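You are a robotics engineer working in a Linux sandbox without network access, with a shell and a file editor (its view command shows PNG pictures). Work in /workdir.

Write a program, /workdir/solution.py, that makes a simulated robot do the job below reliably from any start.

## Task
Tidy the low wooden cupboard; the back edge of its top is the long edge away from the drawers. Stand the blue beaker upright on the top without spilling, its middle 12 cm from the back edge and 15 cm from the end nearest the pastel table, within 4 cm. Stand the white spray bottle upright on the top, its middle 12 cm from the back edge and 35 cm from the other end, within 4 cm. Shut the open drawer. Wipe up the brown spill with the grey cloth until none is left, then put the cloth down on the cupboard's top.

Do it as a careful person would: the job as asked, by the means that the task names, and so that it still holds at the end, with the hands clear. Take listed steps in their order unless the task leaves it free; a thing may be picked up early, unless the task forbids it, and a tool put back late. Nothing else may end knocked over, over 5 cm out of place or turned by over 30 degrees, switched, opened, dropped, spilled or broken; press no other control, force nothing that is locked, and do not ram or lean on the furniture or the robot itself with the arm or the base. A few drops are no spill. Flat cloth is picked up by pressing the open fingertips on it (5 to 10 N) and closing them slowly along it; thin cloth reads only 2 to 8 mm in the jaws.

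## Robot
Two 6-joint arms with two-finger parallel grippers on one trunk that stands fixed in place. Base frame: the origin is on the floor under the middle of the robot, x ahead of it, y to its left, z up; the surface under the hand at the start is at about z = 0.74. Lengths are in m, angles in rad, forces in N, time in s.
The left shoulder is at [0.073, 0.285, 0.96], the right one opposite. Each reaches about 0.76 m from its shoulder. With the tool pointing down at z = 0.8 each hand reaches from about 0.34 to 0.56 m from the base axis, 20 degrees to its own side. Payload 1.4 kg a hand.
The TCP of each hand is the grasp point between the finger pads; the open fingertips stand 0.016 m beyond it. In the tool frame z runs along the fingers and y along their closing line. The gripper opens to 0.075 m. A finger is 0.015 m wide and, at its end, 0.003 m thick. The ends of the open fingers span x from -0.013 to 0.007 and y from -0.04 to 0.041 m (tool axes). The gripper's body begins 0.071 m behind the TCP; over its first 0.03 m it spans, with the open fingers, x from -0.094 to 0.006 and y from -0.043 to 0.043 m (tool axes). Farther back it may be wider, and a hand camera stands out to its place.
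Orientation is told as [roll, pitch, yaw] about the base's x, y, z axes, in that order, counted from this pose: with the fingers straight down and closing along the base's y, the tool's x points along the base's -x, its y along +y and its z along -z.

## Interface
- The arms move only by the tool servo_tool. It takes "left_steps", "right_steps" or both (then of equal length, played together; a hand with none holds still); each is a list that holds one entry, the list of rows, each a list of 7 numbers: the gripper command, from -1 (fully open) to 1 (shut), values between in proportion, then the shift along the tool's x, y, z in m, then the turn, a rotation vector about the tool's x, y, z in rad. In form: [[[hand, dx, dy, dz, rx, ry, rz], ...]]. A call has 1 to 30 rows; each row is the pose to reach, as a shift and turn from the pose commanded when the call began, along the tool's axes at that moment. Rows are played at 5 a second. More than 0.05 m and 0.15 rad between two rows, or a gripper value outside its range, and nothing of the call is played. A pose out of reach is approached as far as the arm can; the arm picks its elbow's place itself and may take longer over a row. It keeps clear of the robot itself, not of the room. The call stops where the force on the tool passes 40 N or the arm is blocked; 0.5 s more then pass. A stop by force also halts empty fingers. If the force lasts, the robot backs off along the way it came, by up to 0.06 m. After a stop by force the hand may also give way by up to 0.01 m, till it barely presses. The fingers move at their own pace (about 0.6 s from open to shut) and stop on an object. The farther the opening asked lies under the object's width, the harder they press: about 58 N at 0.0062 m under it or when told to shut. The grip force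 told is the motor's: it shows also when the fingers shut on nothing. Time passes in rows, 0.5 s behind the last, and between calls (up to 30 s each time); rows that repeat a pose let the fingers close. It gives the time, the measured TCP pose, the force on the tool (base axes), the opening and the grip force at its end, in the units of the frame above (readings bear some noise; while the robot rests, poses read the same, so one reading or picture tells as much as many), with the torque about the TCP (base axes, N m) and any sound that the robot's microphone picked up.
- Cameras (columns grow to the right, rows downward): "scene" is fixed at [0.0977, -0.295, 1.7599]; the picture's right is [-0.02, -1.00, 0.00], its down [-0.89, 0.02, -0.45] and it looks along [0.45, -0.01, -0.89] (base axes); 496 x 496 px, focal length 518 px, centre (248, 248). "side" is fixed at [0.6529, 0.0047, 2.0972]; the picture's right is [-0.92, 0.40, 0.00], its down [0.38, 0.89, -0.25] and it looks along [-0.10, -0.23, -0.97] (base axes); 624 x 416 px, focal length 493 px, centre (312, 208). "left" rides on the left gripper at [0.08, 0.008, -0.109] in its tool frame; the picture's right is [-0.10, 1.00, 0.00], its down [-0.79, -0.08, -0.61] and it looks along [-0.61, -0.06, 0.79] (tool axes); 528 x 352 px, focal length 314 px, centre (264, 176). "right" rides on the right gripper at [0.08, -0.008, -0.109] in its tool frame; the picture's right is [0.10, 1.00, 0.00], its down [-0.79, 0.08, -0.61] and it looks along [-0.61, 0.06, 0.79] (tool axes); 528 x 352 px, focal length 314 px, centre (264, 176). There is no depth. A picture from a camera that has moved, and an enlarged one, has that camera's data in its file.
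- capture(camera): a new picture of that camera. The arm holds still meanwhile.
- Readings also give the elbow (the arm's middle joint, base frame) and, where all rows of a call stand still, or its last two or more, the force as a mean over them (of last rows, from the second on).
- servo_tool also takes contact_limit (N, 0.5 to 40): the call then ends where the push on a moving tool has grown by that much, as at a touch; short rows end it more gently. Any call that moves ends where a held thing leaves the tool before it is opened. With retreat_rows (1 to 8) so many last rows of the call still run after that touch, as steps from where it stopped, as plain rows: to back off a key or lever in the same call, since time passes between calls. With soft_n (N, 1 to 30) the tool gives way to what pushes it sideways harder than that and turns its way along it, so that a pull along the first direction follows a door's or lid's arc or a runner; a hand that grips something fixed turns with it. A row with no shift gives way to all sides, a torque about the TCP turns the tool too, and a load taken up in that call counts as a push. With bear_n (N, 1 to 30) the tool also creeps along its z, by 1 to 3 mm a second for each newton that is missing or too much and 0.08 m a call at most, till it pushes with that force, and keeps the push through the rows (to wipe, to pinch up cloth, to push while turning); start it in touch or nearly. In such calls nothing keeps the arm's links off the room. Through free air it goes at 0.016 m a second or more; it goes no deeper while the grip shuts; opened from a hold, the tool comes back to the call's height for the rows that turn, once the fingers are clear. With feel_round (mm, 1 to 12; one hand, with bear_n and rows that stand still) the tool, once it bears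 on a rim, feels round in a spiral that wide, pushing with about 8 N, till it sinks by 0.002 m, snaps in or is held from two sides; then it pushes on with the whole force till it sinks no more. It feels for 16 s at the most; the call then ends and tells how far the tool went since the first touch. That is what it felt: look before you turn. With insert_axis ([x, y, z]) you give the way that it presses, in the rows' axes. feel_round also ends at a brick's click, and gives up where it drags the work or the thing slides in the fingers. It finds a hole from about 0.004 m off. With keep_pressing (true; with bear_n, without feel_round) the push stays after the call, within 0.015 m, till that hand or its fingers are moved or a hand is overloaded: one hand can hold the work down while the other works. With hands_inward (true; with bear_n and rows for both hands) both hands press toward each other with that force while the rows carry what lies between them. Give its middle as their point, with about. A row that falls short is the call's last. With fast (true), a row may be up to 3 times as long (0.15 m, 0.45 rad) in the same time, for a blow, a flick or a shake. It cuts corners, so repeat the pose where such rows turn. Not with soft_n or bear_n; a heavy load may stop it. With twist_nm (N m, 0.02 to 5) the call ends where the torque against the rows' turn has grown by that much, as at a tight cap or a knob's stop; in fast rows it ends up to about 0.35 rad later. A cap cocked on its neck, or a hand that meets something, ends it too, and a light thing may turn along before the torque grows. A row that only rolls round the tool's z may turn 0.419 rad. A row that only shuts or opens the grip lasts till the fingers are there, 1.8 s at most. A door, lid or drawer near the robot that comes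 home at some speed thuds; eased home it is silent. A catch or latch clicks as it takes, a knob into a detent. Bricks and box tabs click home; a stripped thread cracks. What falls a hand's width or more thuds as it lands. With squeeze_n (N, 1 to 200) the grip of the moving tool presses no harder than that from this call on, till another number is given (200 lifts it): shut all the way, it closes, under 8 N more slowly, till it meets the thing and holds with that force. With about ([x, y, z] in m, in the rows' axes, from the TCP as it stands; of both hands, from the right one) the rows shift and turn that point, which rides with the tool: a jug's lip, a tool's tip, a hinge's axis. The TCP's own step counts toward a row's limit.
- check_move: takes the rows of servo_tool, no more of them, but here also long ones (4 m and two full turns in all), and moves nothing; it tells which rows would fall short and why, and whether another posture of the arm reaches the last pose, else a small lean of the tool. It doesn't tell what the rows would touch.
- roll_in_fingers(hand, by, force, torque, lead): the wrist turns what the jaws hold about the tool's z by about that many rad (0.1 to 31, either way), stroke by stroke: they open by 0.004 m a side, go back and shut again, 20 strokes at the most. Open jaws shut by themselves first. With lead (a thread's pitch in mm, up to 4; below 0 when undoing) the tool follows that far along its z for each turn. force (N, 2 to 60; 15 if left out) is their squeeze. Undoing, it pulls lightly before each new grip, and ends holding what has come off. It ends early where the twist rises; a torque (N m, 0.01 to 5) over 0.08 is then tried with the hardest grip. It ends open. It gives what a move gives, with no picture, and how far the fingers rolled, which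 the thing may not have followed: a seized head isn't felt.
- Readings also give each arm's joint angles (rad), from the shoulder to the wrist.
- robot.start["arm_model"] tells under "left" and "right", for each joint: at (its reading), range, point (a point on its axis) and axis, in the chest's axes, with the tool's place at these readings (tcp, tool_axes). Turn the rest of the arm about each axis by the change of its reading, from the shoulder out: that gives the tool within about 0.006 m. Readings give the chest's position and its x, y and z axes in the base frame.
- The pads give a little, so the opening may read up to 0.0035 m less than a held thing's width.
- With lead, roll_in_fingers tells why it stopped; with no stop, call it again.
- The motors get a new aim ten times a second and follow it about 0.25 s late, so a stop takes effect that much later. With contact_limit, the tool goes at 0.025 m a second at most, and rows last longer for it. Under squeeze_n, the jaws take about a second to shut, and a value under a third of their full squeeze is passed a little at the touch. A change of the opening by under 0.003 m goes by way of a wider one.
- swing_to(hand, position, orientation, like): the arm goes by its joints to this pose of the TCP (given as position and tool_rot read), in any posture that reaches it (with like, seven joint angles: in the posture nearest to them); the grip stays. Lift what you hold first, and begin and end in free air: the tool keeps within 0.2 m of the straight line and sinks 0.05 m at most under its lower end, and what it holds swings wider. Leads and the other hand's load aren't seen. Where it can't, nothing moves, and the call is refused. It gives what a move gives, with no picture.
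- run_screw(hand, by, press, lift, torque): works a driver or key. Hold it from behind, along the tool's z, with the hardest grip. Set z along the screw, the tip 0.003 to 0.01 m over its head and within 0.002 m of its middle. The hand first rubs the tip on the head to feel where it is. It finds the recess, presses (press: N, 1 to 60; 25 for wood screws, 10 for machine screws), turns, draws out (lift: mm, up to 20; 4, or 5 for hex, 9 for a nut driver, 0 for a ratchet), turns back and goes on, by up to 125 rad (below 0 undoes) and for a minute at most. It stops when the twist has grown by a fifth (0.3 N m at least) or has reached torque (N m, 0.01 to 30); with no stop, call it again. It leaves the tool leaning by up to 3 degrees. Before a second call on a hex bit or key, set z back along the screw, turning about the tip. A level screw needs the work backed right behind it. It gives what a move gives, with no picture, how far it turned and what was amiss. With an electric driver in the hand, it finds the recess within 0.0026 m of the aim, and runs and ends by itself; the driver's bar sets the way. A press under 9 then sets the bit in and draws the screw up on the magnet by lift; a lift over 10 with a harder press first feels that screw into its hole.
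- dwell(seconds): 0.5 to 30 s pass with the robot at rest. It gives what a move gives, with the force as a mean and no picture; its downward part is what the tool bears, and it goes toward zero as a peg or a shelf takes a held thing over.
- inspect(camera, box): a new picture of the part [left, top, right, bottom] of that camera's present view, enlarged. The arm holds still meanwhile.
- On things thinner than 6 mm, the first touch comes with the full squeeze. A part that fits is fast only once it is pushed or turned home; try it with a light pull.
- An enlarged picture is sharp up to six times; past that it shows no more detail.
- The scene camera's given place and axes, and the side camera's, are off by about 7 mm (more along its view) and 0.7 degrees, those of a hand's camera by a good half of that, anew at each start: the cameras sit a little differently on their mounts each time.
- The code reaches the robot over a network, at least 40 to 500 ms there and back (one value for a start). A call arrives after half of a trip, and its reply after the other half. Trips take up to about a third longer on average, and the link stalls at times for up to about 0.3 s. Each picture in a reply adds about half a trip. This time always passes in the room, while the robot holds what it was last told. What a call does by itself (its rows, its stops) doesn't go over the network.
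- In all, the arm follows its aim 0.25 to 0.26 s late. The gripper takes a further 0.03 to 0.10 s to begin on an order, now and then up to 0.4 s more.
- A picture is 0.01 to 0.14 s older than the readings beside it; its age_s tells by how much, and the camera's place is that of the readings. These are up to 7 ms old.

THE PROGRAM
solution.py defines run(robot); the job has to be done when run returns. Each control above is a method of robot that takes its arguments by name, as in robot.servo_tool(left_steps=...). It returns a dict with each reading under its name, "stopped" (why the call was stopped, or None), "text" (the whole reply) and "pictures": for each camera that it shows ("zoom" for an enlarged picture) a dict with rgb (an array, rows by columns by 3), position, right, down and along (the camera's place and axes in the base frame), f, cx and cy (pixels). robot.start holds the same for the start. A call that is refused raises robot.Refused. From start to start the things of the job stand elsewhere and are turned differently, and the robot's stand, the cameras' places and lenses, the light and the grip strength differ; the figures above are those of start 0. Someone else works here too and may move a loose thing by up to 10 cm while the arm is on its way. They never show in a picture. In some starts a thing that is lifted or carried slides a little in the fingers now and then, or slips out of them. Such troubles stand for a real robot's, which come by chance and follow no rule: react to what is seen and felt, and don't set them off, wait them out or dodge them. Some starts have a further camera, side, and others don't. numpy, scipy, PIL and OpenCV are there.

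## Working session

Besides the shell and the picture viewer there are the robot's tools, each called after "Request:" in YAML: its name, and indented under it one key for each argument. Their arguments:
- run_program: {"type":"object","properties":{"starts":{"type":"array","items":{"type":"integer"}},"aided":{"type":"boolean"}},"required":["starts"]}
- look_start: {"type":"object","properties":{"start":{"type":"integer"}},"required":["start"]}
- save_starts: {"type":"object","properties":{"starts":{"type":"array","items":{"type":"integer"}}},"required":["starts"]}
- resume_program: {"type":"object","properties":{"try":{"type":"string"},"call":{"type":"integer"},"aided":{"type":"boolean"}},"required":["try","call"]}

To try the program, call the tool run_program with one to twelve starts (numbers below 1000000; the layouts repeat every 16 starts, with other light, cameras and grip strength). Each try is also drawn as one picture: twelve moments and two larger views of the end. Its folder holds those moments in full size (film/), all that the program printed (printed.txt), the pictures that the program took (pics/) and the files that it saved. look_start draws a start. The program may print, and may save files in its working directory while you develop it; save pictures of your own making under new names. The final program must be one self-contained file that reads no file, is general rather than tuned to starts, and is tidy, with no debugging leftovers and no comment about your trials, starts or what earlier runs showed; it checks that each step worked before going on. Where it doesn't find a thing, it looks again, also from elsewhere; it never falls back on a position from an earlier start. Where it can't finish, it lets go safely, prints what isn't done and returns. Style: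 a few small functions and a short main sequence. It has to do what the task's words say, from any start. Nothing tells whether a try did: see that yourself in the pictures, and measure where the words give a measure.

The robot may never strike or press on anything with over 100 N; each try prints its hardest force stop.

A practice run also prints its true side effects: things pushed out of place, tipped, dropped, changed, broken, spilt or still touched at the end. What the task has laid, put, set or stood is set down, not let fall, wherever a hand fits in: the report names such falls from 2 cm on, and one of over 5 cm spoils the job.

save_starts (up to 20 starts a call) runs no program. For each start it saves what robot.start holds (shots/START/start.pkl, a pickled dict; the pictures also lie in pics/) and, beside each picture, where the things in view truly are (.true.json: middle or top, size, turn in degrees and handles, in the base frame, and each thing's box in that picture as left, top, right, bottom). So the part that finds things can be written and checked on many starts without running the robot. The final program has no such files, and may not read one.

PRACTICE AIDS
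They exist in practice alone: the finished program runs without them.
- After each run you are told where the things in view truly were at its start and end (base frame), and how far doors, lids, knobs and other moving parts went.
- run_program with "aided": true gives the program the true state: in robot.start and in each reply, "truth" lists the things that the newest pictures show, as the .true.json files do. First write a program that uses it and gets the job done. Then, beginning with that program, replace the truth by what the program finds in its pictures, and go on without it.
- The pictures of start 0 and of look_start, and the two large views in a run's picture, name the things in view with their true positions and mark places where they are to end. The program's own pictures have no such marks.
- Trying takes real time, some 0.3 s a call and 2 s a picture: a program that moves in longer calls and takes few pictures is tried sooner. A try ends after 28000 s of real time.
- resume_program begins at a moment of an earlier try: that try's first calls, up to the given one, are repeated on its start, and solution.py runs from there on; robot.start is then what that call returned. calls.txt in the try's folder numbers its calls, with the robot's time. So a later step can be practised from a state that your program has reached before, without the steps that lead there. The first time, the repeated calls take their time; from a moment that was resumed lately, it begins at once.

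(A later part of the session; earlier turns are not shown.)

```bash
cd /workdir; ls; ls dev runs | head -100; cat dev/p1_model.py
```

```text
dev
pics
runs
shots
solution.py
start0
dev:
aid.py
cat.py
core0.py
dr.py
exp1.py
exp10.py
exp11.py
exp12.py
exp2.py
exp3.py
exp4.py
exp5.py
exp6.py
exp7.py
exp8.py
exp9.py
fake.py
feas.py
k1.py
k2.py
k3.py
keep.pkl
keep2.pkl
log.pkl
m1.png
m2.png
m3.png
mk16.py
mont.py
old_p1.py
old_p2.py
p1_model.py
p2_arm.py
p3_see.py
p4_look.py
pnp.py
showlog.py
t_hand.py
t_rect.py
t_shape.py
t_top.py
t_whole.py
truth.py
util.py
v.png
v2.png
vis.py

runs:
002_start3
004_start18
004_start2
005_start14
005_start6
005_start8
006_start10
007_start1
008_start0
008_start1
008_start10
009_start0
010_start0
010_start1
010_start10
011_start0
012_start0
013_start0
014_start0
015_start0
016_start1
017_start0
018_start0
019_start0
020_start0
021_start1
022_start10
023_start1
024_start1
024_start2
024_start4
025_start0
025_start1
025_start10
025_start2
025_start4
025_start8
026_start0
026_start1
026_start4
026_start8
027_start0
028_start0
028_start1
028_start20
028_start3
028_start5
import cv2
import numpy as np
from scipy.spatial.transform import Rotation

UP = np.array([0.0, 0.0, 1.0])
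TOP = 0.74                                    # height of the cupboard's top
END, BACK, FRONT = 0.45, 0.235, -0.235        # its edges in its own frame: x to the right, y to the back
DRAWER_LOW, DRAWER_HIGH = 0.285, 0.48


class Trouble(Exception):
    """A step did not work out."""


# ---------------------------------------------------------------- poses (4 x 4, base frame)

def pose(position, yaw=0.0):
    return tool_pose(position, yaw, np.pi)


def tool_pose(position, yaw, tilt, roll=0.0):
    """The fingers lean out from straight down by tilt, toward the heading yaw."""
    angles = np.stack(np.broadcast_arrays(yaw, np.pi - tilt, roll), -1)
    result = np.tile(np.eye(4), angles.shape[:-1] + (1, 1))
    result[..., :3, :3] = Rotation.from_euler('ZYZ', angles).as_matrix()
    result[..., :3, 3] = position
    return result


def place(frame, points):
    origin = frame[:3, 3] if frame.ndim == 2 else frame[:, None, :3, 3]
    return np.asarray(points, float) @ frame[..., :3, :3].swapaxes(-1, -2) + origin


def local(frame, points):
    return (np.asarray(points, float) - frame[:3, 3]) @ frame[:3, :3]


def shifted(frame, shift):
    result = frame.copy()
    result[..., :3, 3] += shift
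    return result


def heading(angle):
    return np.stack([np.cos(angle), np.sin(angle), 0 * angle], -1)


def bearing(vector):
    return np.arctan2(vector[1], vector[0])


def between(start, end):
    """Closely spaced poses on the straight way from start to end."""
    shift = end[:3, 3] - start[:3, 3]
    spin = Rotation.from_matrix(end[:3, :3] @ start[:3, :3].T).as_rotvec()
    count = int(max(np.linalg.norm(shift) / 0.004, np.linalg.norm(spin) / 0.015)) + 2
    parts = np.linspace(0, 1, count)[:, None]
    way = np.tile(start, (count, 1, 1))
    way[:, :3, :3] = Rotation.from_rotvec(parts * spin).as_matrix() @ start[:3, :3]
    way[:, :3, 3] += parts * shift
    return way


def through(*corners):
    return np.concatenate([between(a, b) for a, b in zip(corners, corners[1:])])


# ---------------------------------------------------------------- the arm's model
# A posture is (yaw, shoulder, elbow, wrist pitch, wrist bend, roll), alike for both arms.

SHOULDER = {'left': np.array([0.06, 0.3, 0.96]), 'right': np.array([0.06, -0.3, 0.96])}
HUB, UPPER, FORE, KINK, WRIST, HAND, CRANK = 0.02, 0.264, 0.2522, 0.2402, 0.074, 0.1663, 0.044
LOWEST = np.array([-2.5, -1.45, KINK + 0.2, -1.48, -1.45, -1.98])
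HIGHEST = np.array([2.5, 2.0, 2.95, 1.48, 1.45, 1.98])
STIFFNESS = np.array([80.0, 80.0, 80.0, 10.0, 10.0, 10.0])    # N m per rad
BODY_BALLS = np.array([[-0.044, 0, -0.125, 0.034], [-0.085, 0, -0.09, 0.022], [0.085, 0, -0.117, 0.02],
                       [0.05, 0, -0.118, 0.012], [0.015, 0, -0.118, 0.012]]
                      + [[x, y, -0.075, 0.017] for x in (-0.008, -0.044, -0.08) for y in (-0.03, 0, 0.03)])
FINGER_BALLS = np.array([[0, 0.002, 0.01, 0.007], [-0.002, 0.004, -0.008, 0.009], [-0.016, 0.004, -0.008, 0.009],
                         [-0.004, 0.009, -0.03, 0.012], [-0.036, 0.009, -0.03, 0.012], [-0.007, 0.014, -0.053, 0.015],
                         [-0.044, 0.014, -0.053, 0.015], [-0.08, 0.008, -0.055, 0.013]])


def forward(side, postures):
    """The tool poses of postures, and balls (x, y, z, radius) that cover the arm's links."""
    yaw, shoulder, elbow, pitch, bend, roll = np.atleast_2d(postures).T[..., None]
    out, across = heading(yaw[:, 0]), heading(yaw[:, 0] + np.pi / 2)

    def link(angle):
        return np.sin(angle) * out + np.cos(angle) * UP

    root = SHOULDER[side] + HUB * out
    knee = root + UPPER * link(shoulder)
    wrist = knee + FORE * link(shoulder + elbow - KINK)
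    along, under = link(shoulder + elbow + pitch), link(shoulder + elbow + pitch + np.pi / 2)
    centre = wrist + WRIST * along
    z = np.cos(bend) * along + np.sin(bend) * across
    x = np.cos(roll) * under + np.sin(roll) * np.cross(z, under)
    tools = np.tile(np.eye(4), (len(z), 1, 1))
    tools[:, :3] = np.stack([x, np.cross(z, x), z, centre + HAND * z + CRANK * x], -1)
    bracket = knee + 0.06 * link(shoulder + elbow - np.pi / 2)
    balls = [(root + t * (knee - root), 0.035) for t in (0.5, 0.75)] + [(knee, 0.05)]
    balls += [(bracket + t * (wrist - bracket), 0.042) for t in np.linspace(0, 1, 6)]
    balls += [(centre, 0.04), (centre - 0.055 * under, 0.04)]
    return tools, np.stack([np.column_stack([c, np.full(len(c), r)]) for c, r in balls], 1)


def inverse(side, tools):
    """The postures for tool poses; for those out of reach, the elbow is stretched."""
    x, _, z, position = np.reshape(tools, (-1, 4, 4))[:, :3].transpose(2, 0, 1)
    centre = position - HAND * z - CRANK * x - SHOULDER[side]
    yaw = bearing(centre.T)
    out, across = heading(yaw), heading(yaw + np.pi / 2)
    lean = (np.arctan2((z * out).sum(1), z[:, 2]) + 1) % (2 * np.pi) - 1
    far, high = (centre * out).sum(1) - HUB - WRIST * np.sin(lean), centre[:, 2] - WRIST * np.cos(lean)
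    cosine = (far ** 2 + high ** 2 - UPPER ** 2 - FORE ** 2) / (2 * UPPER * FORE)
    fold = np.arccos(np.clip(cosine, -1, 1))
    shoulder = np.arctan2(far, high) - np.arctan2(FORE * np.sin(fold), UPPER + FORE * cosine)
    under = np.cos(lean)[:, None] * out - np.sin(lean)[:, None] * UP
    roll = np.arctan2((x * np.cross(z, under)).sum(1), (x * under).sum(1))
    bend = np.arcsin(np.clip((z * across).sum(1), -1, 1))
    return np.column_stack([yaw, shoulder, fold + KINK, lean - shoulder - fold - KINK, bend, roll])


def slack(postures):
    """How far the nearest joint is from its limit."""
    return np.minimum(postures - LOWEST, HIGHEST - postures).min(-1)


def give(side, postures, force):
    """How far the soft joints yield to a force on the tool."""
    tips = [forward(side, postures + 1e-4 * joint)[0][:, :3, 3] for joint in np.eye(7, 6)]
    return np.stack([(tip - tips[-1]) @ force for tip in tips[:-1]], -1) / 1e-4 / STIFFNESS


def arm_balls(side, postures, gap, fingers=True):
    """Balls that cover the arm and its hand, for each posture."""
    tools, links = forward(side, postures)
    finger = FINGER_BALLS[FINGER_BALLS[:, 2] < (1 if fingers else -0.05)] + [0, gap / 2, 0, 0]
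    hand = np.tile(np.vstack([BODY_BALLS, finger, finger * [1, -1, 1, 1]]), (len(tools), 1, 1))
    hand[..., :3] = hand[..., :3] @ tools[:, :3, :3].transpose(0, 2, 1) + tools[:, None, :3, 3]
    return np.concatenate([links, hand], 1)


# ---------------------------------------------------------------- keeping clear
# An obstacle is (frame, lowest corner, highest corner).

TRUNK = [(np.eye(4), (-0.08, -0.425, 0.805), (0.17, 0.425, 0.855)),
         (np.eye(4), (-0.09, -0.09, 0.0), (0.09, 0.09, 0.81)),
         (np.eye(4), (-0.075, -0.04, 0.85), (0.005, 0.04, 1.6))]


def furniture(top, drawer):
    """The cupboard with its handles and drawer, and the bounds of the free room around it."""
    high = DRAWER_HIGH - TOP
    return [(top, (-END, FRONT, -TOP), (END, BACK, 0)),
            (top, (-0.055, FRONT - 0.048, -0.22), (0.055, FRONT, -0.04)),
            (top, (-END, FRONT - drawer, -TOP), (END, FRONT, high)),
            (top, (-0.095, FRONT - drawer - 0.048, -0.37), (0.095, FRONT, -0.35)),
            (top, (-2, -2, -TOP), (-END - 0.2, 2, 2)),
            (top, (-2, BACK + 0.2, -TOP), (2, 2, 2)),
            (top, (END + 0.15, -2, -TOP), (2, 2, 0.2))]


def clearance(balls, obstacles):
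    """For each posture's balls, the least distance to any obstacle."""
    least = np.full(balls.shape[:-1], np.inf)
    for frame, low, high in obstacles:
        points = local(frame, balls[..., :3])
        outside = np.maximum(low - points, points - high)
        least = np.minimum(least, np.linalg.norm(np.maximum(outside, 0), axis=-1) + np.minimum(outside.max(-1), 0))
    return (least - balls[..., 3]).min(-1)


def sweep(start, end, step=0.05):
    return np.linspace(start, end, int(np.abs(end - start).max() / step) + 2)


def route(start, end, free, rng):
    """Corner postures of a free way from start to end: two trees grow toward each other."""
    trees = ([[start]], [[end]])
    target = end
    for turn in range(1500):
        tips = []
        for tree in trees if turn % 2 else trees[::-1]:
            branch = min(tree, key=lambda b: np.abs(b[-1] - target).sum())
            line = sweep(branch[-1], target)
            target = line[max(np.argmin(np.append(free(line), False)) - 1, 0)]
            tips.append(branch + [target])
            tree.append(tips[-1])
        if np.allclose(tips[0][-1], tips[1][-1]):
            first, second = tips if turn % 2 else tips[::-1]
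            return shortened(first + second[::-1], free)
        target = np.clip(rng.uniform(-0.3, 1.3) * (end - start) + start + rng.normal(0, 0.7, 6), LOWEST + 0.1, HIGHEST - 0.1)
    raise Trouble('no free way for the arm')


def shortened(corners, free):
    line = np.concatenate([sweep(a, b, 0.2) for a, b in zip(corners, corners[1:])])
    kept = [0]
    while kept[-1] < len(line) - 1:
        ends = range(len(line) - 1, kept[-1] + 1, -1)
        kept.append(next((k for k in ends if free(sweep(line[kept[-1]], line[k])).all()), kept[-1] + 1))
    return line[kept]
```

```bash
cd /workdir; cat dev/p2_arm.py
```

```text
# ---------------------------------------------------------------- moving

OPEN = 0.075
FOLDED = np.array([0.0, -0.75, 2.0, 0.75, 0.0, 0.0])
TIP = np.array([0.007, 0.0, 0.016])           # the fingers' foremost corner, in the tool's frame


class Cell:
    """The robot, its newest readings, and what is known of the room."""

    def __init__(self, robot):
        self.robot, self.reply = robot, robot.start
        self.rng = np.random.default_rng(0)
        self.top, self.drawer, self.things = None, 0.0, {}
        self.arms = [Arm(self, side) for side in SHOULDER]


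class Arm:
    """One arm. Its joints are soft, so it is told to go beyond where it shall be."""

    def __init__(self, cell, side):
        self.cell, self.side, self.gap = cell, side, OPEN
        self.told, self.trim = self.posture, np.zeros(6)
        self.aim = self.told  #DBG

    def reading(self, name):
        return self.cell.reply[f'{self.side}_{name}']

    @property
    def tool(self):
        result = pose(self.reading('position'))
        result[:3, :3] = Rotation.from_euler('xyz', self.reading('tool_rot')).as_matrix() * [-1, 1, -1]
        return result

    @property
    def posture(self):
        joints, sign = self.reading('joint angles'), 1 if self.side == 'right' else -1
        return np.array([sign * joints[0], joints[1], joints[3], joints[4], sign * (np.pi / 2 - joints[5]), sign * joints[6]])

    def obstacles(self, but=None):
        cell = self.cell
        other = next(arm for arm in cell.arms if arm is not self)
        frame = pose(SHOULDER[other.side], other.posture[0])
        centres = local(frame, arm_balls(other.side, other.posture, OPEN)[0, :, :3])
        found = TRUNK + [(frame, centres.min(0) - 0.05, centres.max(0) + 0.05)]
        found += [(where, *BOUNDS[name]) for name, where in cell.things.items() if name != but]
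        return found + furniture(cell.top, cell.drawer)

    def send(self, rows, gaps, **options):
        """Command up to 30 postures in one call; False if the robot stopped on the way."""
        steps = np.linalg.inv(forward(self.side, self.told)[0]) @ forward(self.side, rows)[0]
        table = np.column_stack([np.clip(1 - 2 * np.broadcast_to(gaps, len(rows)) / OPEN, -1, 1), steps[:, :3, 3],
                                 Rotation.from_matrix(steps[:, :3, :3]).as_rotvec()])
        self.cell.reply = self.cell.robot.servo_tool(**{self.side + '_steps': [table.tolist()]}, **options)
        self.show(self.told, rows, self.aim, options)  #DBG
        self.told = self.posture if self.cell.reply['stopped'] else rows[-1]
        return not self.cell.reply['stopped']

    def play(self, postures, step=0.03, force=(0, 0, 0), **options):
        """Go through postures that begin with the present one; False if the robot stopped on the way."""
        self.aim = postures[-1]  #DBG
        told = postures + self.trim + give(self.side, postures, force)
        told = thinned(self.side, told + np.linspace(1, 0, len(told))[:, None] * (self.told - told[0]), step)
        return all(self.send(told[first:first + 30], self.gap, **options) for first in range(0, len(told), 30))

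    def stroke(self, start, *legs, **options):
        """One call of legs (pose, force to exert, gap, rows); the aim leads the hand by what the joints yield."""
        rows, gaps, force = [], [], np.zeros(3)
        for end, push, gap, count in legs:
            way = between(start, end)
            for part in np.arange(1, count + 1) / count:
                posture = inverse(self.side, way[round(part * (len(way) - 1))])
                rows.append((posture + self.trim + give(self.side, posture, force + part * (push - force)))[0])
                gaps.append(self.gap + part * (gap - self.gap))
            start, force, self.gap = end, push, gap
        self.aim = posture[0]  #DBG
        return self.send(np.array(rows), gaps, **options)

    def move(self, *corners, step=0.02, **options):
        if not self.play(inverse(self.side, through(self.tool, *corners)), step, **options):
            raise Trouble(f'the {self.side} arm was stopped: {self.cell.reply["stopped"]}')

    def settle(self, target, within=0.003):
        for _ in range(3):
            if np.linalg.norm(self.tool[:3, 3] - target[:3, 3]) > within:
                self.trim += 0.8 * (inverse(self.side, target)[0] - self.posture)
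                self.move(target, step=0.01)

    def grip(self, gap, **options):
        self.gap = gap
        self.send([self.told], gap, **options)
        return self.reading('finger_gap')

    def travel(self, goal):
        """Go to a posture, well clear of everything."""
        ends, obstacles = np.array([self.posture, goal]), self.obstacles()

        def room(postures):
            return clearance(arm_balls(self.side, postures, self.gap), obstacles)

        tight = room(ends) - 0.003

        def free(postures):
            apart = np.abs(postures[:, None] - ends).max(-1)
            return room(postures) > np.minimum((tight + 0.06 * np.maximum(apart - 0.15, 0)).min(1), 0.04)

        corners = route(*ends, free, self.cell.rng)
        self.told, self.trim = self.posture, np.zeros(6)
        if not self.play(np.concatenate([sweep(a, b, 0.005) for a, b in zip(corners, corners[1:])])):
            raise Trouble(f'the {self.side} arm was stopped: {self.cell.reply["stopped"]}')

    def show(self, before, rows, goal, tag):  #DBG
        r = self.cell.reply  #DBG
        err = (1000 * (self.tool[:3, 3] - forward(self.side, goal)[0][0, :3, 3])).round()  #DBG
        MOVES.append((self.side, before, np.array(rows), goal, self.posture, None, self.reading('force'), self.reading('moment'), r['stopped']))  #DBG
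        say('   ', self.side[0], len(rows), 't', r['time'], self.reading('position'), 'err', err, 'F', self.reading('force'), 'gap', self.reading('finger_gap'), 'q', self.posture.round(2), 'lag', (1000 * (self.posture - rows[-1])).round(), tag or '', r['stopped'] or '', [l for l in r['text'].split('\n') if not l.startswith(('left', 'right', 'chest', 'time'))] or '')  #DBG
MOVES = []  #DBG
def say(*a): print(*a, file=open('trace.txt', 'a'))  #DBG


def thinned(side, postures, step):
    """Evenly spread postures of a dense way, no farther apart than a row may be."""
    way = forward(side, postures)[0]
    shifts = np.linalg.norm(np.diff(way[:, :3, 3], axis=0), axis=1)
    turns = Rotation.from_matrix(way[1:, :3, :3] @ way[:-1, :3, :3].transpose(0, 2, 1)).magnitude()
    length = np.append(0, np.cumsum(np.maximum(shifts, 0.3 * turns) / step + 1e-9))
    marks = np.linspace(0, length[-1], int(length[-1]) + 2)[1:]
    return np.column_stack([np.interp(marks, length, joint) for joint in postures.T])


def best(value, low, high, rng, count=400, rounds=8):
    """The highest value and its parameters between low and high: sampled, then narrowed down."""
    tried = rng.uniform(low, high, (4 * count, len(low)))
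    values = value(tried)
    for spread in np.geomspace(0.1, 0.004, rounds):
        order = np.argsort(-values)[:max(count // 15, 10)]
        base, one, other = tried[rng.choice(order, (3, count))]
        fresh = np.clip(base + 0.6 * (one - other) + rng.normal(0, spread, base.shape) * np.subtract(high, low), low, high)
        tried, values = np.vstack([tried[order], fresh]), np.append(values[order], value(fresh))
    return values.max(), tried[values.argmax()]


def way_room(side, ways, gap, obstacles, fingers=True):
    """For each way (poses in a row), the least clearance along it; far below zero where it is out of reach."""
    postures = inverse(side, ways).reshape(len(ways), -1, 6)
    room = slack(postures).min(1)
    room[np.abs(np.diff(postures, axis=1)).max((1, 2), initial=0) > 1.2] = -9
    good = room > 0
    room -= 1
    if good.any():
        balls = arm_balls(side, postures[good].reshape(-1, 6), gap, fingers)
        room[good] = clearance(balls, obstacles).reshape(good.sum(), -1).min(1)
    return room


def tip_at(position, yaw, tilt, roll=0.0):
    """The tool pose that has the fingers' foremost corner at this position."""
    result = tool_pose(position, yaw, tilt, roll)
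    result[..., :3, 3] -= result[..., :3, :3] @ TIP
    return result
```

```bash
cd /workdir; cat dev/p3_see.py dev/p4_look.py dev/aid.py
```

```text
# ---------------------------------------------------------------- seeing
# A thing's shape is a list of convex parts (colour, corner points); the bottle's nozzle points along its x.

def rings(*levels):
    """Corner points of a round part; a level is (height, half length, half width)."""
    around = heading(np.linspace(0, 2 * np.pi, 28, endpoint=False))
    return np.vstack([around * [long, wide, 0] + height * UP for height, long, wide in levels])


def slab(half, *profile):
    return np.array([[x, y, z] for x, z in profile for y in (-half, half)])


BODY = np.array([[0.0, 0.052, 0.028], [0.097, 0.0535, 0.029], [0.113, 0.05, 0.0273], [0.137, 0.038, 0.021],
                 [0.165, 0.0223, 0.0197], [0.184, 0.014, 0.0137], [0.21, 0.0135, 0.0135]])
TRIGGER = slab(0.006, (0.037, 0.202), (0.044, 0.202), (0.0465, 0.221), (0.04, 0.245), (0.032, 0.245))
HEEL = slab(0.012, (-0.041, 0.232), (-0.031, 0.226), (-0.018, 0.24), (-0.023, 0.268), (-0.033, 0.262))
SHAPES = {
    'beaker': [('blue', rings((0, 0.04, 0.04), (0.13, 0.0445, 0.0445)))],
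    'bottle': [('white', rings(*pair)) for pair in zip(BODY, BODY[1:])] + [
        ('orange', rings((0.21, 0.0163, 0.0163), (0.228, 0.0163, 0.0163))),
        ('orange', rings((0.228, 0.01, 0.01), (0.24, 0.01, 0.01))),
        ('white', slab(0.012, (-0.023, 0.24), (0.01, 0.241), (0.043, 0.249), (0.043, 0.27), (-0.023, 0.268))),
        ('orange', slab(0.008, (0.043, 0.25), (0.0575, 0.25), (0.0575, 0.266), (0.043, 0.266))),
        ('orange', TRIGGER), ('white', HEEL)],
    'sponge': [('green', slab(0.03, (-0.045, 0.008), (0.045, 0.008), (0.045, 0.03), (-0.045, 0.03)))]}
YAWS = {'beaker': [0.0], 'bottle': np.arange(16) * np.pi / 8, 'sponge': np.arange(8) * np.pi / 8}


def grid(xs, ys, step):
    """Points of a level grid over these ranges."""
    return np.mgrid[xs[0]:xs[1]:step, ys[0]:ys[1]:step, 0:1].reshape(3, -1).T


def project(picture, points):
    seen = np.asarray(points) - picture['position']
    depth = np.maximum(seen @ picture['along'], 0.01)
    return np.stack([picture['cx'] - 0.5 + picture['f'] * (seen @ picture['right']) / depth,
                     picture['cy'] - 0.5 + picture['f'] * (seen @ picture['down']) / depth], -1)


def sample(picture, image, points):
    """An image's values where rows of points show in the picture; nan outside it."""
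    return cv2.remap(image, np.float32(project(picture, points)), None, cv2.INTER_LINEAR, borderValue=np.nan)


def blur(image, pixels):
    return cv2.GaussianBlur(image, (0, 0), pixels)


def ramp(values, low, high):
    return np.clip((values - low) / (high - low), 0, 1)


def colours(picture):
    """For each colour, how much every pixel looks like it, from 0 to 1."""
    red, green, blue = np.log(blur(np.float32(picture['rgb']), 0.8) + 8).transpose(2, 0, 1)
    lit = ramp(green, 3.2, 3.9)
    return {'wood': np.exp(-((red - green - 0.16) / 0.13) ** 4 - ((green - blue - 0.26) / 0.17) ** 4) * ramp(green, 3.9, 4.8),
            'blue': ramp(blue - red, -0.05, 0.25) * lit,
            'green': ramp(green - np.maximum(red, blue), 0.05, 0.25) * lit,
            'orange': ramp(red - blue, 0.5, 1.3) * ramp(red, 4.0, 4.9),
            'white': ramp(blue - np.abs(red - blue - 0.06), 3.9, 5.4)}


def outline(picture, shape, frame, spacing):
    """The colour edges that a thing shows: for each colour, points and their outward directions in its frame."""
    canvas, hulls = np.full(picture['rgb'].shape[:2], -1, np.float32), {}
    eye = local(frame, picture['position'])
    for part in np.argsort([-np.linalg.norm(points.mean(0) - eye) for _, points in shape]):
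        pixels = np.int32(16 * project(picture, place(frame, shape[part][1])))
        hulls[part] = cv2.convexHull(pixels, returnPoints=False)[:, 0]
        cv2.fillConvexPoly(canvas, pixels[hulls[part]], int(part), shift=4)
    names, edges = np.array([colour for colour, _ in shape] + ['']), {}
    pixel = np.linalg.norm(eye) / picture['f']
    for part, hull in hulls.items():
        loop = shape[part][1][np.append(hull, hull[0])]
        length = np.append(0, np.cumsum(np.linalg.norm(np.diff(loop, axis=0), axis=1)))
        marks = np.arange(0, length[-1], spacing)
        points, ahead = (np.column_stack([np.interp(marks + lead, length, axis) for axis in loop.T]) for lead in (0, 1e-5))
        out = np.cross(ahead - points, points - eye)
        out /= np.linalg.norm(out, axis=1, keepdims=True)
        x, y = np.int32(project(picture, place(frame, [points - 2 * pixel * out, points + 2 * pixel * out])) + 0.5).transpose(2, 0, 1)
        inner, outer = np.int32(canvas[np.clip(y, 0, canvas.shape[0] - 1), np.clip(x, 0, canvas.shape[1] - 1)])
        within = ((x > 8) & (y > 8) & (x < canvas.shape[1] - 8) & (y < canvas.shape[0] - 8)).all(0)
        shown = within & (inner == part) & (names[outer] != names[part])
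        edges.setdefault(shape[part][0], []).extend(np.stack([points, out], 1)[shown])
    return {colour: np.array(pairs) for colour, pairs in edges.items() if pairs}


def contrast(picture, maps, edges, frames, rim):
    """For each frame, how much more the colours show a rim's width inside the edges than outside them."""
    total = np.zeros(len(frames))
    for colour, pairs in edges.items():
        inner, outer = (sample(picture, maps[colour], place(frames, pairs[:, 0] + side * pairs[:, 1])) for side in (-rim, rim))
        total += np.nan_to_num(inner - outer).sum(1)
    return total / max(sum(map(len, edges.values())), 30)


def softened(picture, maps, point, rim):
    pixels = 0.7 * rim * picture['f'] / np.linalg.norm(point - picture['position'])
    return {colour: blur(image, pixels) for colour, image in maps.items()}


def find_top(picture, rng):
    """The frame of the cupboard's top and how well it fits: wood on it, none beyond its back edge and its ends."""
    points = np.vstack([np.linspace((-END, BACK, 0), (END, BACK, 0), 40)]
                       + [np.linspace((x, FRONT, 0), (x, BACK, 0), 20) for x in (-END, END)])
    edges = {'wood': np.stack([points, np.repeat([(0, 1, 0), (-1, 0, 0), (1, 0, 0)], (40, 20, 20), 0)], 1)}
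    face, maps = grid((-0.4, 0.4), (-0.2, 0.2), 0.08), colours(picture)
    found, span = np.array([0.4, 0.0, 0.0]), np.array([0.6, 1.0, 1.2])

    def frames(p):
        return pose(np.column_stack([p[:, :2], np.full(len(p), TOP)]), np.arctan2(p[:, 1], p[:, 0]) - np.pi / 2 + p[:, 2])

    def value(p):
        covered = np.nan_to_num(sample(picture, soft['wood'], place(frames(p), face))).mean(1)
        return contrast(picture, soft, edges, frames(p), rim) + 20 * rim * covered

    for rim, count in ((0.03, 1500), (0.012, 500), (0.004, 200)):
        soft = softened(picture, maps, TOP * UP, rim)
        match, found = best(value, found - span, found + span, rng, count)
        span = np.array([4, 4, 6]) * rim
    return frames(found[None])[0], match


def search(picture, name, top):
    """The frame on the cupboard's top in which a thing shows best, roughly."""
    soft, tried = softened(picture, colours(picture), top[:3, 3], 0.007), []
    shifts = grid((-0.11, 0.11), (-0.12, 0.12), 0.008) @ top[:3, :3].T
    for middle in place(top, grid((-0.33, 0.34), (-0.12, 0.13), 0.22)):
        for yaw in YAWS[name]:
            frames = pose(middle + shifts, np.full(len(shifts), bearing(top[:3, 0]) + yaw))
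            edges = outline(picture, SHAPES[name], pose(middle, bearing(top[:3, 0]) + yaw), 0.008)
            values = contrast(picture, soft, edges, frames, 0.007)
            tried.append((values.max(), frames[values.argmax()]))
    return max(tried, key=lambda pair: pair[0])[1]


def fit(picture, name, frame, spans, rng, pivot):
    """The frame near this one (by spans of shift, and of turn about the pivot) that fits a picture, and how well."""
    maps, spans, found = colours(picture), np.array(spans) + 1e-9, np.zeros(6)

    def frames(p):
        result = pose(pivot + p[:, :3], np.zeros(len(p)))
        result[:, :3, :3] = Rotation.from_rotvec(p[:, 3:]).as_matrix()
        return result @ shifted(frame, -pivot)

    def value(p):
        return contrast(picture, soft, edges, frames(p), rim) - 0.01 * ((p / spans) ** 2).sum(1)

    for rim, reach in ((0.006, 1.0), (0.003, 0.6), (0.0015, 0.3), (0.0015, 0.15)):
        soft = softened(picture, maps, pivot, rim)
        edges = outline(picture, SHAPES[name], frames(found[None])[0], 0.002)
        match, found = best(value, found - reach * spans, found + reach * spans, rng, 200, 14)
    return frames(found[None])[0], match


def hidden(picture, balls, points):
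    """For each posture's balls, the share of the points that they hide from a camera."""
    rays = points - picture['position']
    rays /= np.linalg.norm(rays, axis=1, keepdims=True)
    centres = balls[..., :3] - picture['position']
    apart = (centres ** 2).sum(-1)[..., None] - (centres @ rays.T) ** 2
    return (apart < (balls[..., 3:] + 0.02) ** 2).any(-2).mean(-1)


def park(arm):
    """Fold an arm where it is clear of everything and hides least of the cupboard's top."""
    cell = arm.cell
    postures = FOLDED + np.linspace(-2.2, 2.2, 23)[:, None] * np.eye(6)[0]
    balls = arm_balls(arm.side, postures, OPEN)
    points = place(cell.top, np.mgrid[-END:END:19j, FRONT:BACK:9j, 0:0.15:2j].reshape(3, -1).T)
    cost = hidden(cell.robot.start['pictures']['scene'], balls, points) + 0.004 * np.abs(postures[:, 0] - arm.posture[0])
    goal = postures[np.argmin(cost + (clearance(balls, arm.obstacles()) < 0.06))]
    if np.abs(goal - arm.posture).max() > 0.1:
        arm.travel(goal)


def close_up(cell, camera, picture, points):
    """An enlarged picture of the part of a view that shows these points."""
    pixels = project(picture, points)
    middle, half = (pixels.max(0) + pixels.min(0)) / 2, np.ptp(pixels, axis=0).max() / 2
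    size = picture['rgb'].shape[1::-1]
    box = [*np.clip(middle - half, 0, np.subtract(size, 20)), *np.clip(middle + half, 20, size)]
    return cell.robot.inspect(camera=camera, box=[int(edge) for edge in box])['pictures']['zoom']

import pickle
np.set_printoptions(precision=4,suppress=True,linewidth=250)
BOUNDS={'beaker':((-.045,-.045,0),(.045,.045,.13)),'bottle':((-.052,-.03,0),(.06,.03,.27)),'sponge':((-.05,-.05,0),(.05,.05,.035))}
LOG=[]; TRUE={}
def true_things(cell):
    r=cell.robot.capture(camera='scene')
    for t in (cell.robot.start.get('truth',[]) if not TRUE else [])+r['truth']: TRUE[t['name']]=t
    LOG.append(('scene','scene',r['pictures']['scene'],None,r['truth']))
    T=TRUE
    c=T['low cupboard top']; yaw=np.radians(c['yaw']); o=np.array(c['top'])
    if heading(yaw+np.pi/2)@o<0: yaw+=np.pi
    cell.top=pose(o-0.008*heading(yaw+np.pi/2),yaw)
    if 'top low cupboard drawer' in T: cell.drawer=T['top low cupboard drawer']['now']
    fl=lambda p:np.array([p[0],p[1],TOP])
    if 'water beaker' in T: cell.things['beaker']=pose(fl(T['water beaker']['centre']))
    if 'cleaning spray' in T:
        y=np.radians(T['cleaning spray']['yaw'])+np.pi
        cell.things['bottle']=pose(fl(T['cleaning spray']['centre'])-0.003*heading(y),y)
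    if 'sponge' in T: cell.things['sponge']=pose(fl(T['sponge']['centre']),yaw)
    return T
def dump(): pickle.dump((LOG,MOVES),open('log.pkl','wb'))
def snap(arm,tag,names=('water beaker','cleaning spray'),cam=None):
    cam=cam or arm.side
    r=arm.cell.robot.capture(camera=cam); LOG.append((tag,cam,r['pictures'][cam],arm.tool,r['truth'])); dump()
    say(tag,[(t['name'],t['centre'],t.get('tilt'),t.get('now')) for t in r['truth'] if t['name'] in names])
```

```bash
cd /workdir; cat dev/exp7.py; echo ------; cat dev/exp9.py; echo -----; cat dev/exp10.py
```

```text
def beaker_grasp(at,yaw,p):
    tilt,wall=p[...,0],np.sign(p[...,1])
    tip=at+(0.043*wall)[...,None]*heading(yaw+np.pi/2)+(0.031*tilt-0.018)[...,None]*heading(yaw)+(0.13-0.024)*UP
    return tip_at(tip,yaw,tilt)
def bottle_grasp(at,yaw,p):
    return tip_at(at+p[...,1:2]*heading(yaw)+p[...,4:5]*UP,yaw,p[...,0])
def plan(cell,name,goal):
    at=cell.things[name][:3,3]; found=[]
    for arm in cell.arms:
        side=arm.side
        ob=arm.obstacles(name); b0,b1=bearing(at-SHOULDER[side]),bearing(goal-SHOULDER[side])
        def ways(p):
            g=beaker_grasp if name=='beaker' else bottle_grasp
            W=[g(at+t*(goal-at),(1-t)*(b0+p[...,2])+t*(b1+p[...,3]),p) for t in (0,0.5,1)]
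            aw=lambda T:shifted(T,0.06*UP if name=='beaker' else -0.08*T[...,:3,2])
            return np.stack([aw(W[0]),*W,aw(W[2])],-3)
        def value(p):
            W=ways(p)
            room=np.minimum(way_room(side,W,OPEN,ob),0.04)-0.05*np.maximum(0.9-inverse(side,W)[:,2].reshape(len(p),-1).min(1),0)**2
            if name=='beaker': return room-0.03*(p[:,0]-0.45)**2-0.01*(p[:,2]**2+p[:,3]**2)
            return room-0.1*(p[:,0]-1.65)**2-0.02*(p[:,2]**2+p[:,3]**2)+2*p[:,1]
        lo,hi=([0.1,-1,-1,-1],[1.35,1,1,1]) if name=='beaker' else ([1.5,0.004,-.8,-.8,0.168],[1.85,0.014,.8,.8,0.168])
        v,p=best(value,lo,hi,cell.rng); found.append((v,arm,p,ways(p)))
    v,arm,p,W=max(found,key=lambda f:f[0]); print('plan',name,v,arm.side,p)
    return arm,W
def run(robot):
    cell=Cell(robot); true_things(cell)
    for arm in cell.arms: park(arm)
    for name,g in (('beaker',(0.3,0.115,0)),('bottle',(-0.1,0.115,0))):
        true_things(cell); goal=place(cell.top,g)
        arm,W=plan(cell,name,goal)
        far=shifted(W[0],-0.05*W[0][:3,2])
        if slack(inverse(arm.side,far))<0: far=W[0]
        arm.travel(inverse(arm.side,far)[0]); snap(arm,name+' far')
        arm.move(W[0]); arm.settle(W[0]); snap(arm,name+' near')
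        mid=W[0].copy(); mid[:3,3]=(W[0][:3,3]+W[1][:3,3])/2
        arm.move(mid,step=0.01); arm.settle(mid); snap(arm,name+' mid')
        arm.move(W[1],step=0.01); arm.settle(W[1]); snap(arm,name+' at')
        arm.grip(0,squeeze_n=200); snap(arm,name+' shut')
        up=shifted(W[1],0.035*UP)
        for w in np.arange(2,12,1.):
            arm.force=w*UP; arm.move(up,step=0.008); print('w',w)
            if arm.tool[2,3]>up[2,3]-0.008: break
        snap(arm,name+' up')
        arm.move(shifted(W[2],0.035*UP),step=0.01); snap(arm,name+' half')
        arm.move(shifted(W[3],0.035*UP),step=0.01); arm.settle(shifted(W[3],0.035*UP),0.006); snap(arm,name+' over')
        arm.move(W[3],step=0.005); snap(arm,name+' down')
        arm.force=0*UP; arm.trim*=0; arm.move(W[3],step=0.008); snap(arm,name+' rest')
        arm.grip(OPEN); snap(arm,name+' open')
        arm.move(W[4],step=0.01); snap(arm,name+' away')
        true_things(cell); print('RESULT',name,(cell.things[name][:3,3]-goal).round(3))
        park(arm)
    dump()
------
def zoomat(cell,tag,X,size):
    p=cell.robot.start['pictures']['scene'] if 'scene' in cell.robot.start.get('pictures',{}) else LOG[0][2]
    c=X-p['position']; z=c@p['along']; x,y=p['cx']+p['f']*(c@p['right'])/z,p['cy']+p['f']*(c@p['down'])/z; h=p['f']*size/z
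    r=cell.robot.inspect(camera='scene',box=[int(max(0,x-h)),int(max(0,y-h)),int(min(496,x+h)),int(min(496,y+h))])
    LOG.append((tag,'zoom',r['pictures']['zoom'],None,r['truth'])); dump()
    print(tag,[(t['name'],t['centre'],t.get('top_z')) for t in r['truth'] if t['name'] in ('dusting rag','sponge') or 'spill' in t['name']])
def plan_cloth(cell,at,spill):
    found=[]
    for arm in cell.arms:
        side=arm.side; ob=arm.obstacles()[:]
        ob=[o for o in ob if not (o[0] is cell.top and o[2][2]==0)]+[(cell.top,(-END,FRONT,-TOP),(END,BACK,-0.03))]
        def ways(p):
            a=at+np.stack([p[...,0],p[...,1],0*p[...,0]],-1)
            G=tip_at(a,bearing(at-SHOULDER[side])+p[...,2],p[...,3])
            S=[tip_at(spill+0.06*heading(np.float64(k*np.pi/2)),bearing(spill-SHOULDER[side])+p[...,4],p[...,5]) for k in range(4)]
            return np.stack([shifted(G,0.06*UP),G,*S],-3)
        def value(p):
            W=ways(p); q=inverse(side,W)
            room=np.minimum(way_room(side,W,OPEN,ob),0.025)-0.05*np.maximum(0.9-q[:,2].reshape(len(p),-1).min(1),0)**2
            return room-0.01*((p[:,3]-0.15)**2+(p[:,5]-0.15)**2)-0.01*(p[:,2]**2+p[:,4]**2)-1*(p[:,0]**2+p[:,1]**2)
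        v,p=best(value,[-.06,-.06,-1,0,-1,0],[.06,.06,1,1.1,1,1],cell.rng); found.append((v,arm,p,ways(p)))
    v,arm,p,W=max(found,key=lambda f:f[0]); print('plan cloth',v,arm.side,p)
    return arm,W,p
def run(robot):
    cell=Cell(robot); true_things(cell)
    for arm in cell.arms: park(arm)
    T=true_things(cell)
    at=np.array([*T['dusting rag']['centre'][:2],TOP]); spill=place(cell.top,(-0.015,-0.135,0))
    mid=place(cell.top,(-0.13,-0.1,0))
    zoomat(cell,'before',mid,0.28)
    arm,W,p=plan_cloth(cell,at,spill)
    arm.travel(inverse(arm.side,W[0])[0]); arm.settle(W[0]); snap(arm,'above',())
    near=shifted(W[1],0.012*UP); arm.move(near,step=0.01); arm.settle(near); snap(arm,'near',())
    arm.stroke(near,(W[1],-8*UP,OPEN,6),(W[1],-8*UP,OPEN,2),(W[1],-8*UP,0,16),(W[1],-8*UP,0,3),(W[1],0*UP,0,3)); snap(arm,'pinched',()); zoomat(cell,'pinched',mid,0.28)
    up=shifted(W[1],0.05*UP); arm.move(up,step=0.01); snap(arm,'up',()); zoomat(cell,'up',mid,0.28)
    u,v=cell.top[:3,0],cell.top[:3,1]
    S=tip_at(spill,bearing(spill-SHOULDER[arm.side])+p[4],p[5])
    a=shifted(S,-0.07*u+0.03*UP); arm.move(a,step=0.015); arm.settle(a,0.005); snap(arm,'over',()); zoomat(cell,'over',mid,0.28)
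    P=-5*UP
    arm.stroke(a,(shifted(S,-0.07*u),P,0,5),(shifted(S,0.06*u),P,0,10),(shifted(S,-0.07*u),P,0,10),(a,0*UP,0,5)); zoomat(cell,'wiped',mid,0.28)
    arm.move(up,step=0.015); zoomat(cell,'back',mid,0.28)
    arm.move(shifted(W[1],0.015*UP),step=0.01); arm.grip(OPEN); arm.move(W[0]); park(arm); zoomat(cell,'end',mid,0.28)
    dump()
-----
def zoomat(cell,tag,X,size):
    p=cell.robot.start['pictures']['scene'] if 'scene' in cell.robot.start.get('pictures',{}) else LOG[0][2]
    c=X-p['position']; z=c@p['along']; x,y=p['cx']+p['f']*(c@p['right'])/z,p['cy']+p['f']*(c@p['down'])/z; h=p['f']*size/z
    r=cell.robot.inspect(camera='scene',box=[int(max(0,x-h)),int(max(0,y-h)),int(min(496,x+h)),int(min(496,y+h))])
    LOG.append((tag,'zoom',r['pictures']['zoom'],None,r['truth'])); dump()
    print(tag,[(t['name'],t['centre'],t.get('top_z')) for t in r['truth'] if t['name'] in ('dusting rag','sponge') or 'spill' in t['name']])
def dplan(top,side,drawer,rng):
    inward=top[:3,1]; facing=bearing(inward)
    depths=np.array([drawer+0.05,drawer,drawer/2,0])
    def ways(p):
        W=[]
        for d in depths:
            t=1-d/depths[0]; a=(1-t)*p[...,2:5]+t*p[...,5:8]
            tip=place(top,np.stack([p[...,0],FRONT-d+0*p[...,0],p[...,1]-TOP],-1))
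            T=tool_pose(tip,facing+a[...,0],a[...,1],a[...,2]); T[...,:3,3]-=0.016*T[...,:3,2]; W.append(T)
        return np.stack(W,-3)
    def value(p):
        W=ways(p)
        rooms=[way_room(side,W[:,k:k+1],0,TRUNK+furniture(top,min(d,drawer)),fingers=False) for k,d in enumerate(depths)]
        q=inverse(side,W).reshape(len(p),-1,6)
        head=(W[:,1:,:3,2]@inward).min(1)
        qq=q[:,1:].reshape(-1,6); loaded=slack(qq+give(side,qq,22*inward)).reshape(len(p),-1).min(1)+0.1
        return np.minimum(np.min(rooms,0),0.03)-0.1*np.maximum(0.8-q[...,2].min(1),0)**2-0.2*np.maximum(0.6-head,0)**2-0.01*((p[:,2:5]-p[:,5:8])**2).sum(1)-0.2*np.maximum(0.1-np.minimum(loaded,slack(q).min(1)),0)-0.15*(p[:,1]-0.44)
    v,p=best(value,[-.36,0.42,-1.2,0.3,-2.5,-1.2,0.3,-2.5],[.36,0.46,1.2,1.5,2.5,1.2,1.5,2.5],rng,rounds=10)
    W=ways(p)
    return v,p,W

def run(robot):
    cell=Cell(robot); true_things(cell)
    for arm in cell.arms: park(arm)
    true_things(cell); inward=cell.top[:3,1]
    (v,p,W),arm=max(((dplan(cell.top,a.side,0.1,cell.rng),a) for a in cell.arms),key=lambda f:f[0][0]); print('plan',arm.side,v,p)
    arm.gap=0
    arm.travel(inverse(arm.side,W[0])[0]); arm.settle(W[0]); D=('top low cupboard drawer',); snap(arm,'before',D,'scene')
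    def where(): return local(cell.top,place(arm.tool,(0,0,0.016)))-[0,FRONT,-TOP]
    way=through(*W,shifted(W[-1],0.02*inward)); depth=way[:,:3,3]@inward
    force=0; n=0
    while force<28:
        before=arm.tool[:3,3]@inward; n+=1
        aim=way[min(np.searchsorted(depth,before+0.012),len(way)-1)]
        arm.play(inverse(arm.side,between(arm.tool,aim)),0.008,force*inward); r=cell.reply
        went=arm.tool[:3,3]@inward-before
        say('force',force,'went',round(went,4),'tip',where(),'F',np.array(arm.reading('force'))@cell.top[:3,:3],r['stopped'],{k:r[k] for k in r if not k.startswith(('left','right','chest','text','truth','pict','stopped'))})
        if 'click' in r['text']: break
        if went<0.005: force+=3
    print('calls',n,'force',force,where())
    k=np.searchsorted(depth,arm.tool[:3,3]@inward)
    arm.play(inverse(arm.side,way[k::-1]),0.02); park(arm); snap(arm,'after',D,'scene')
```

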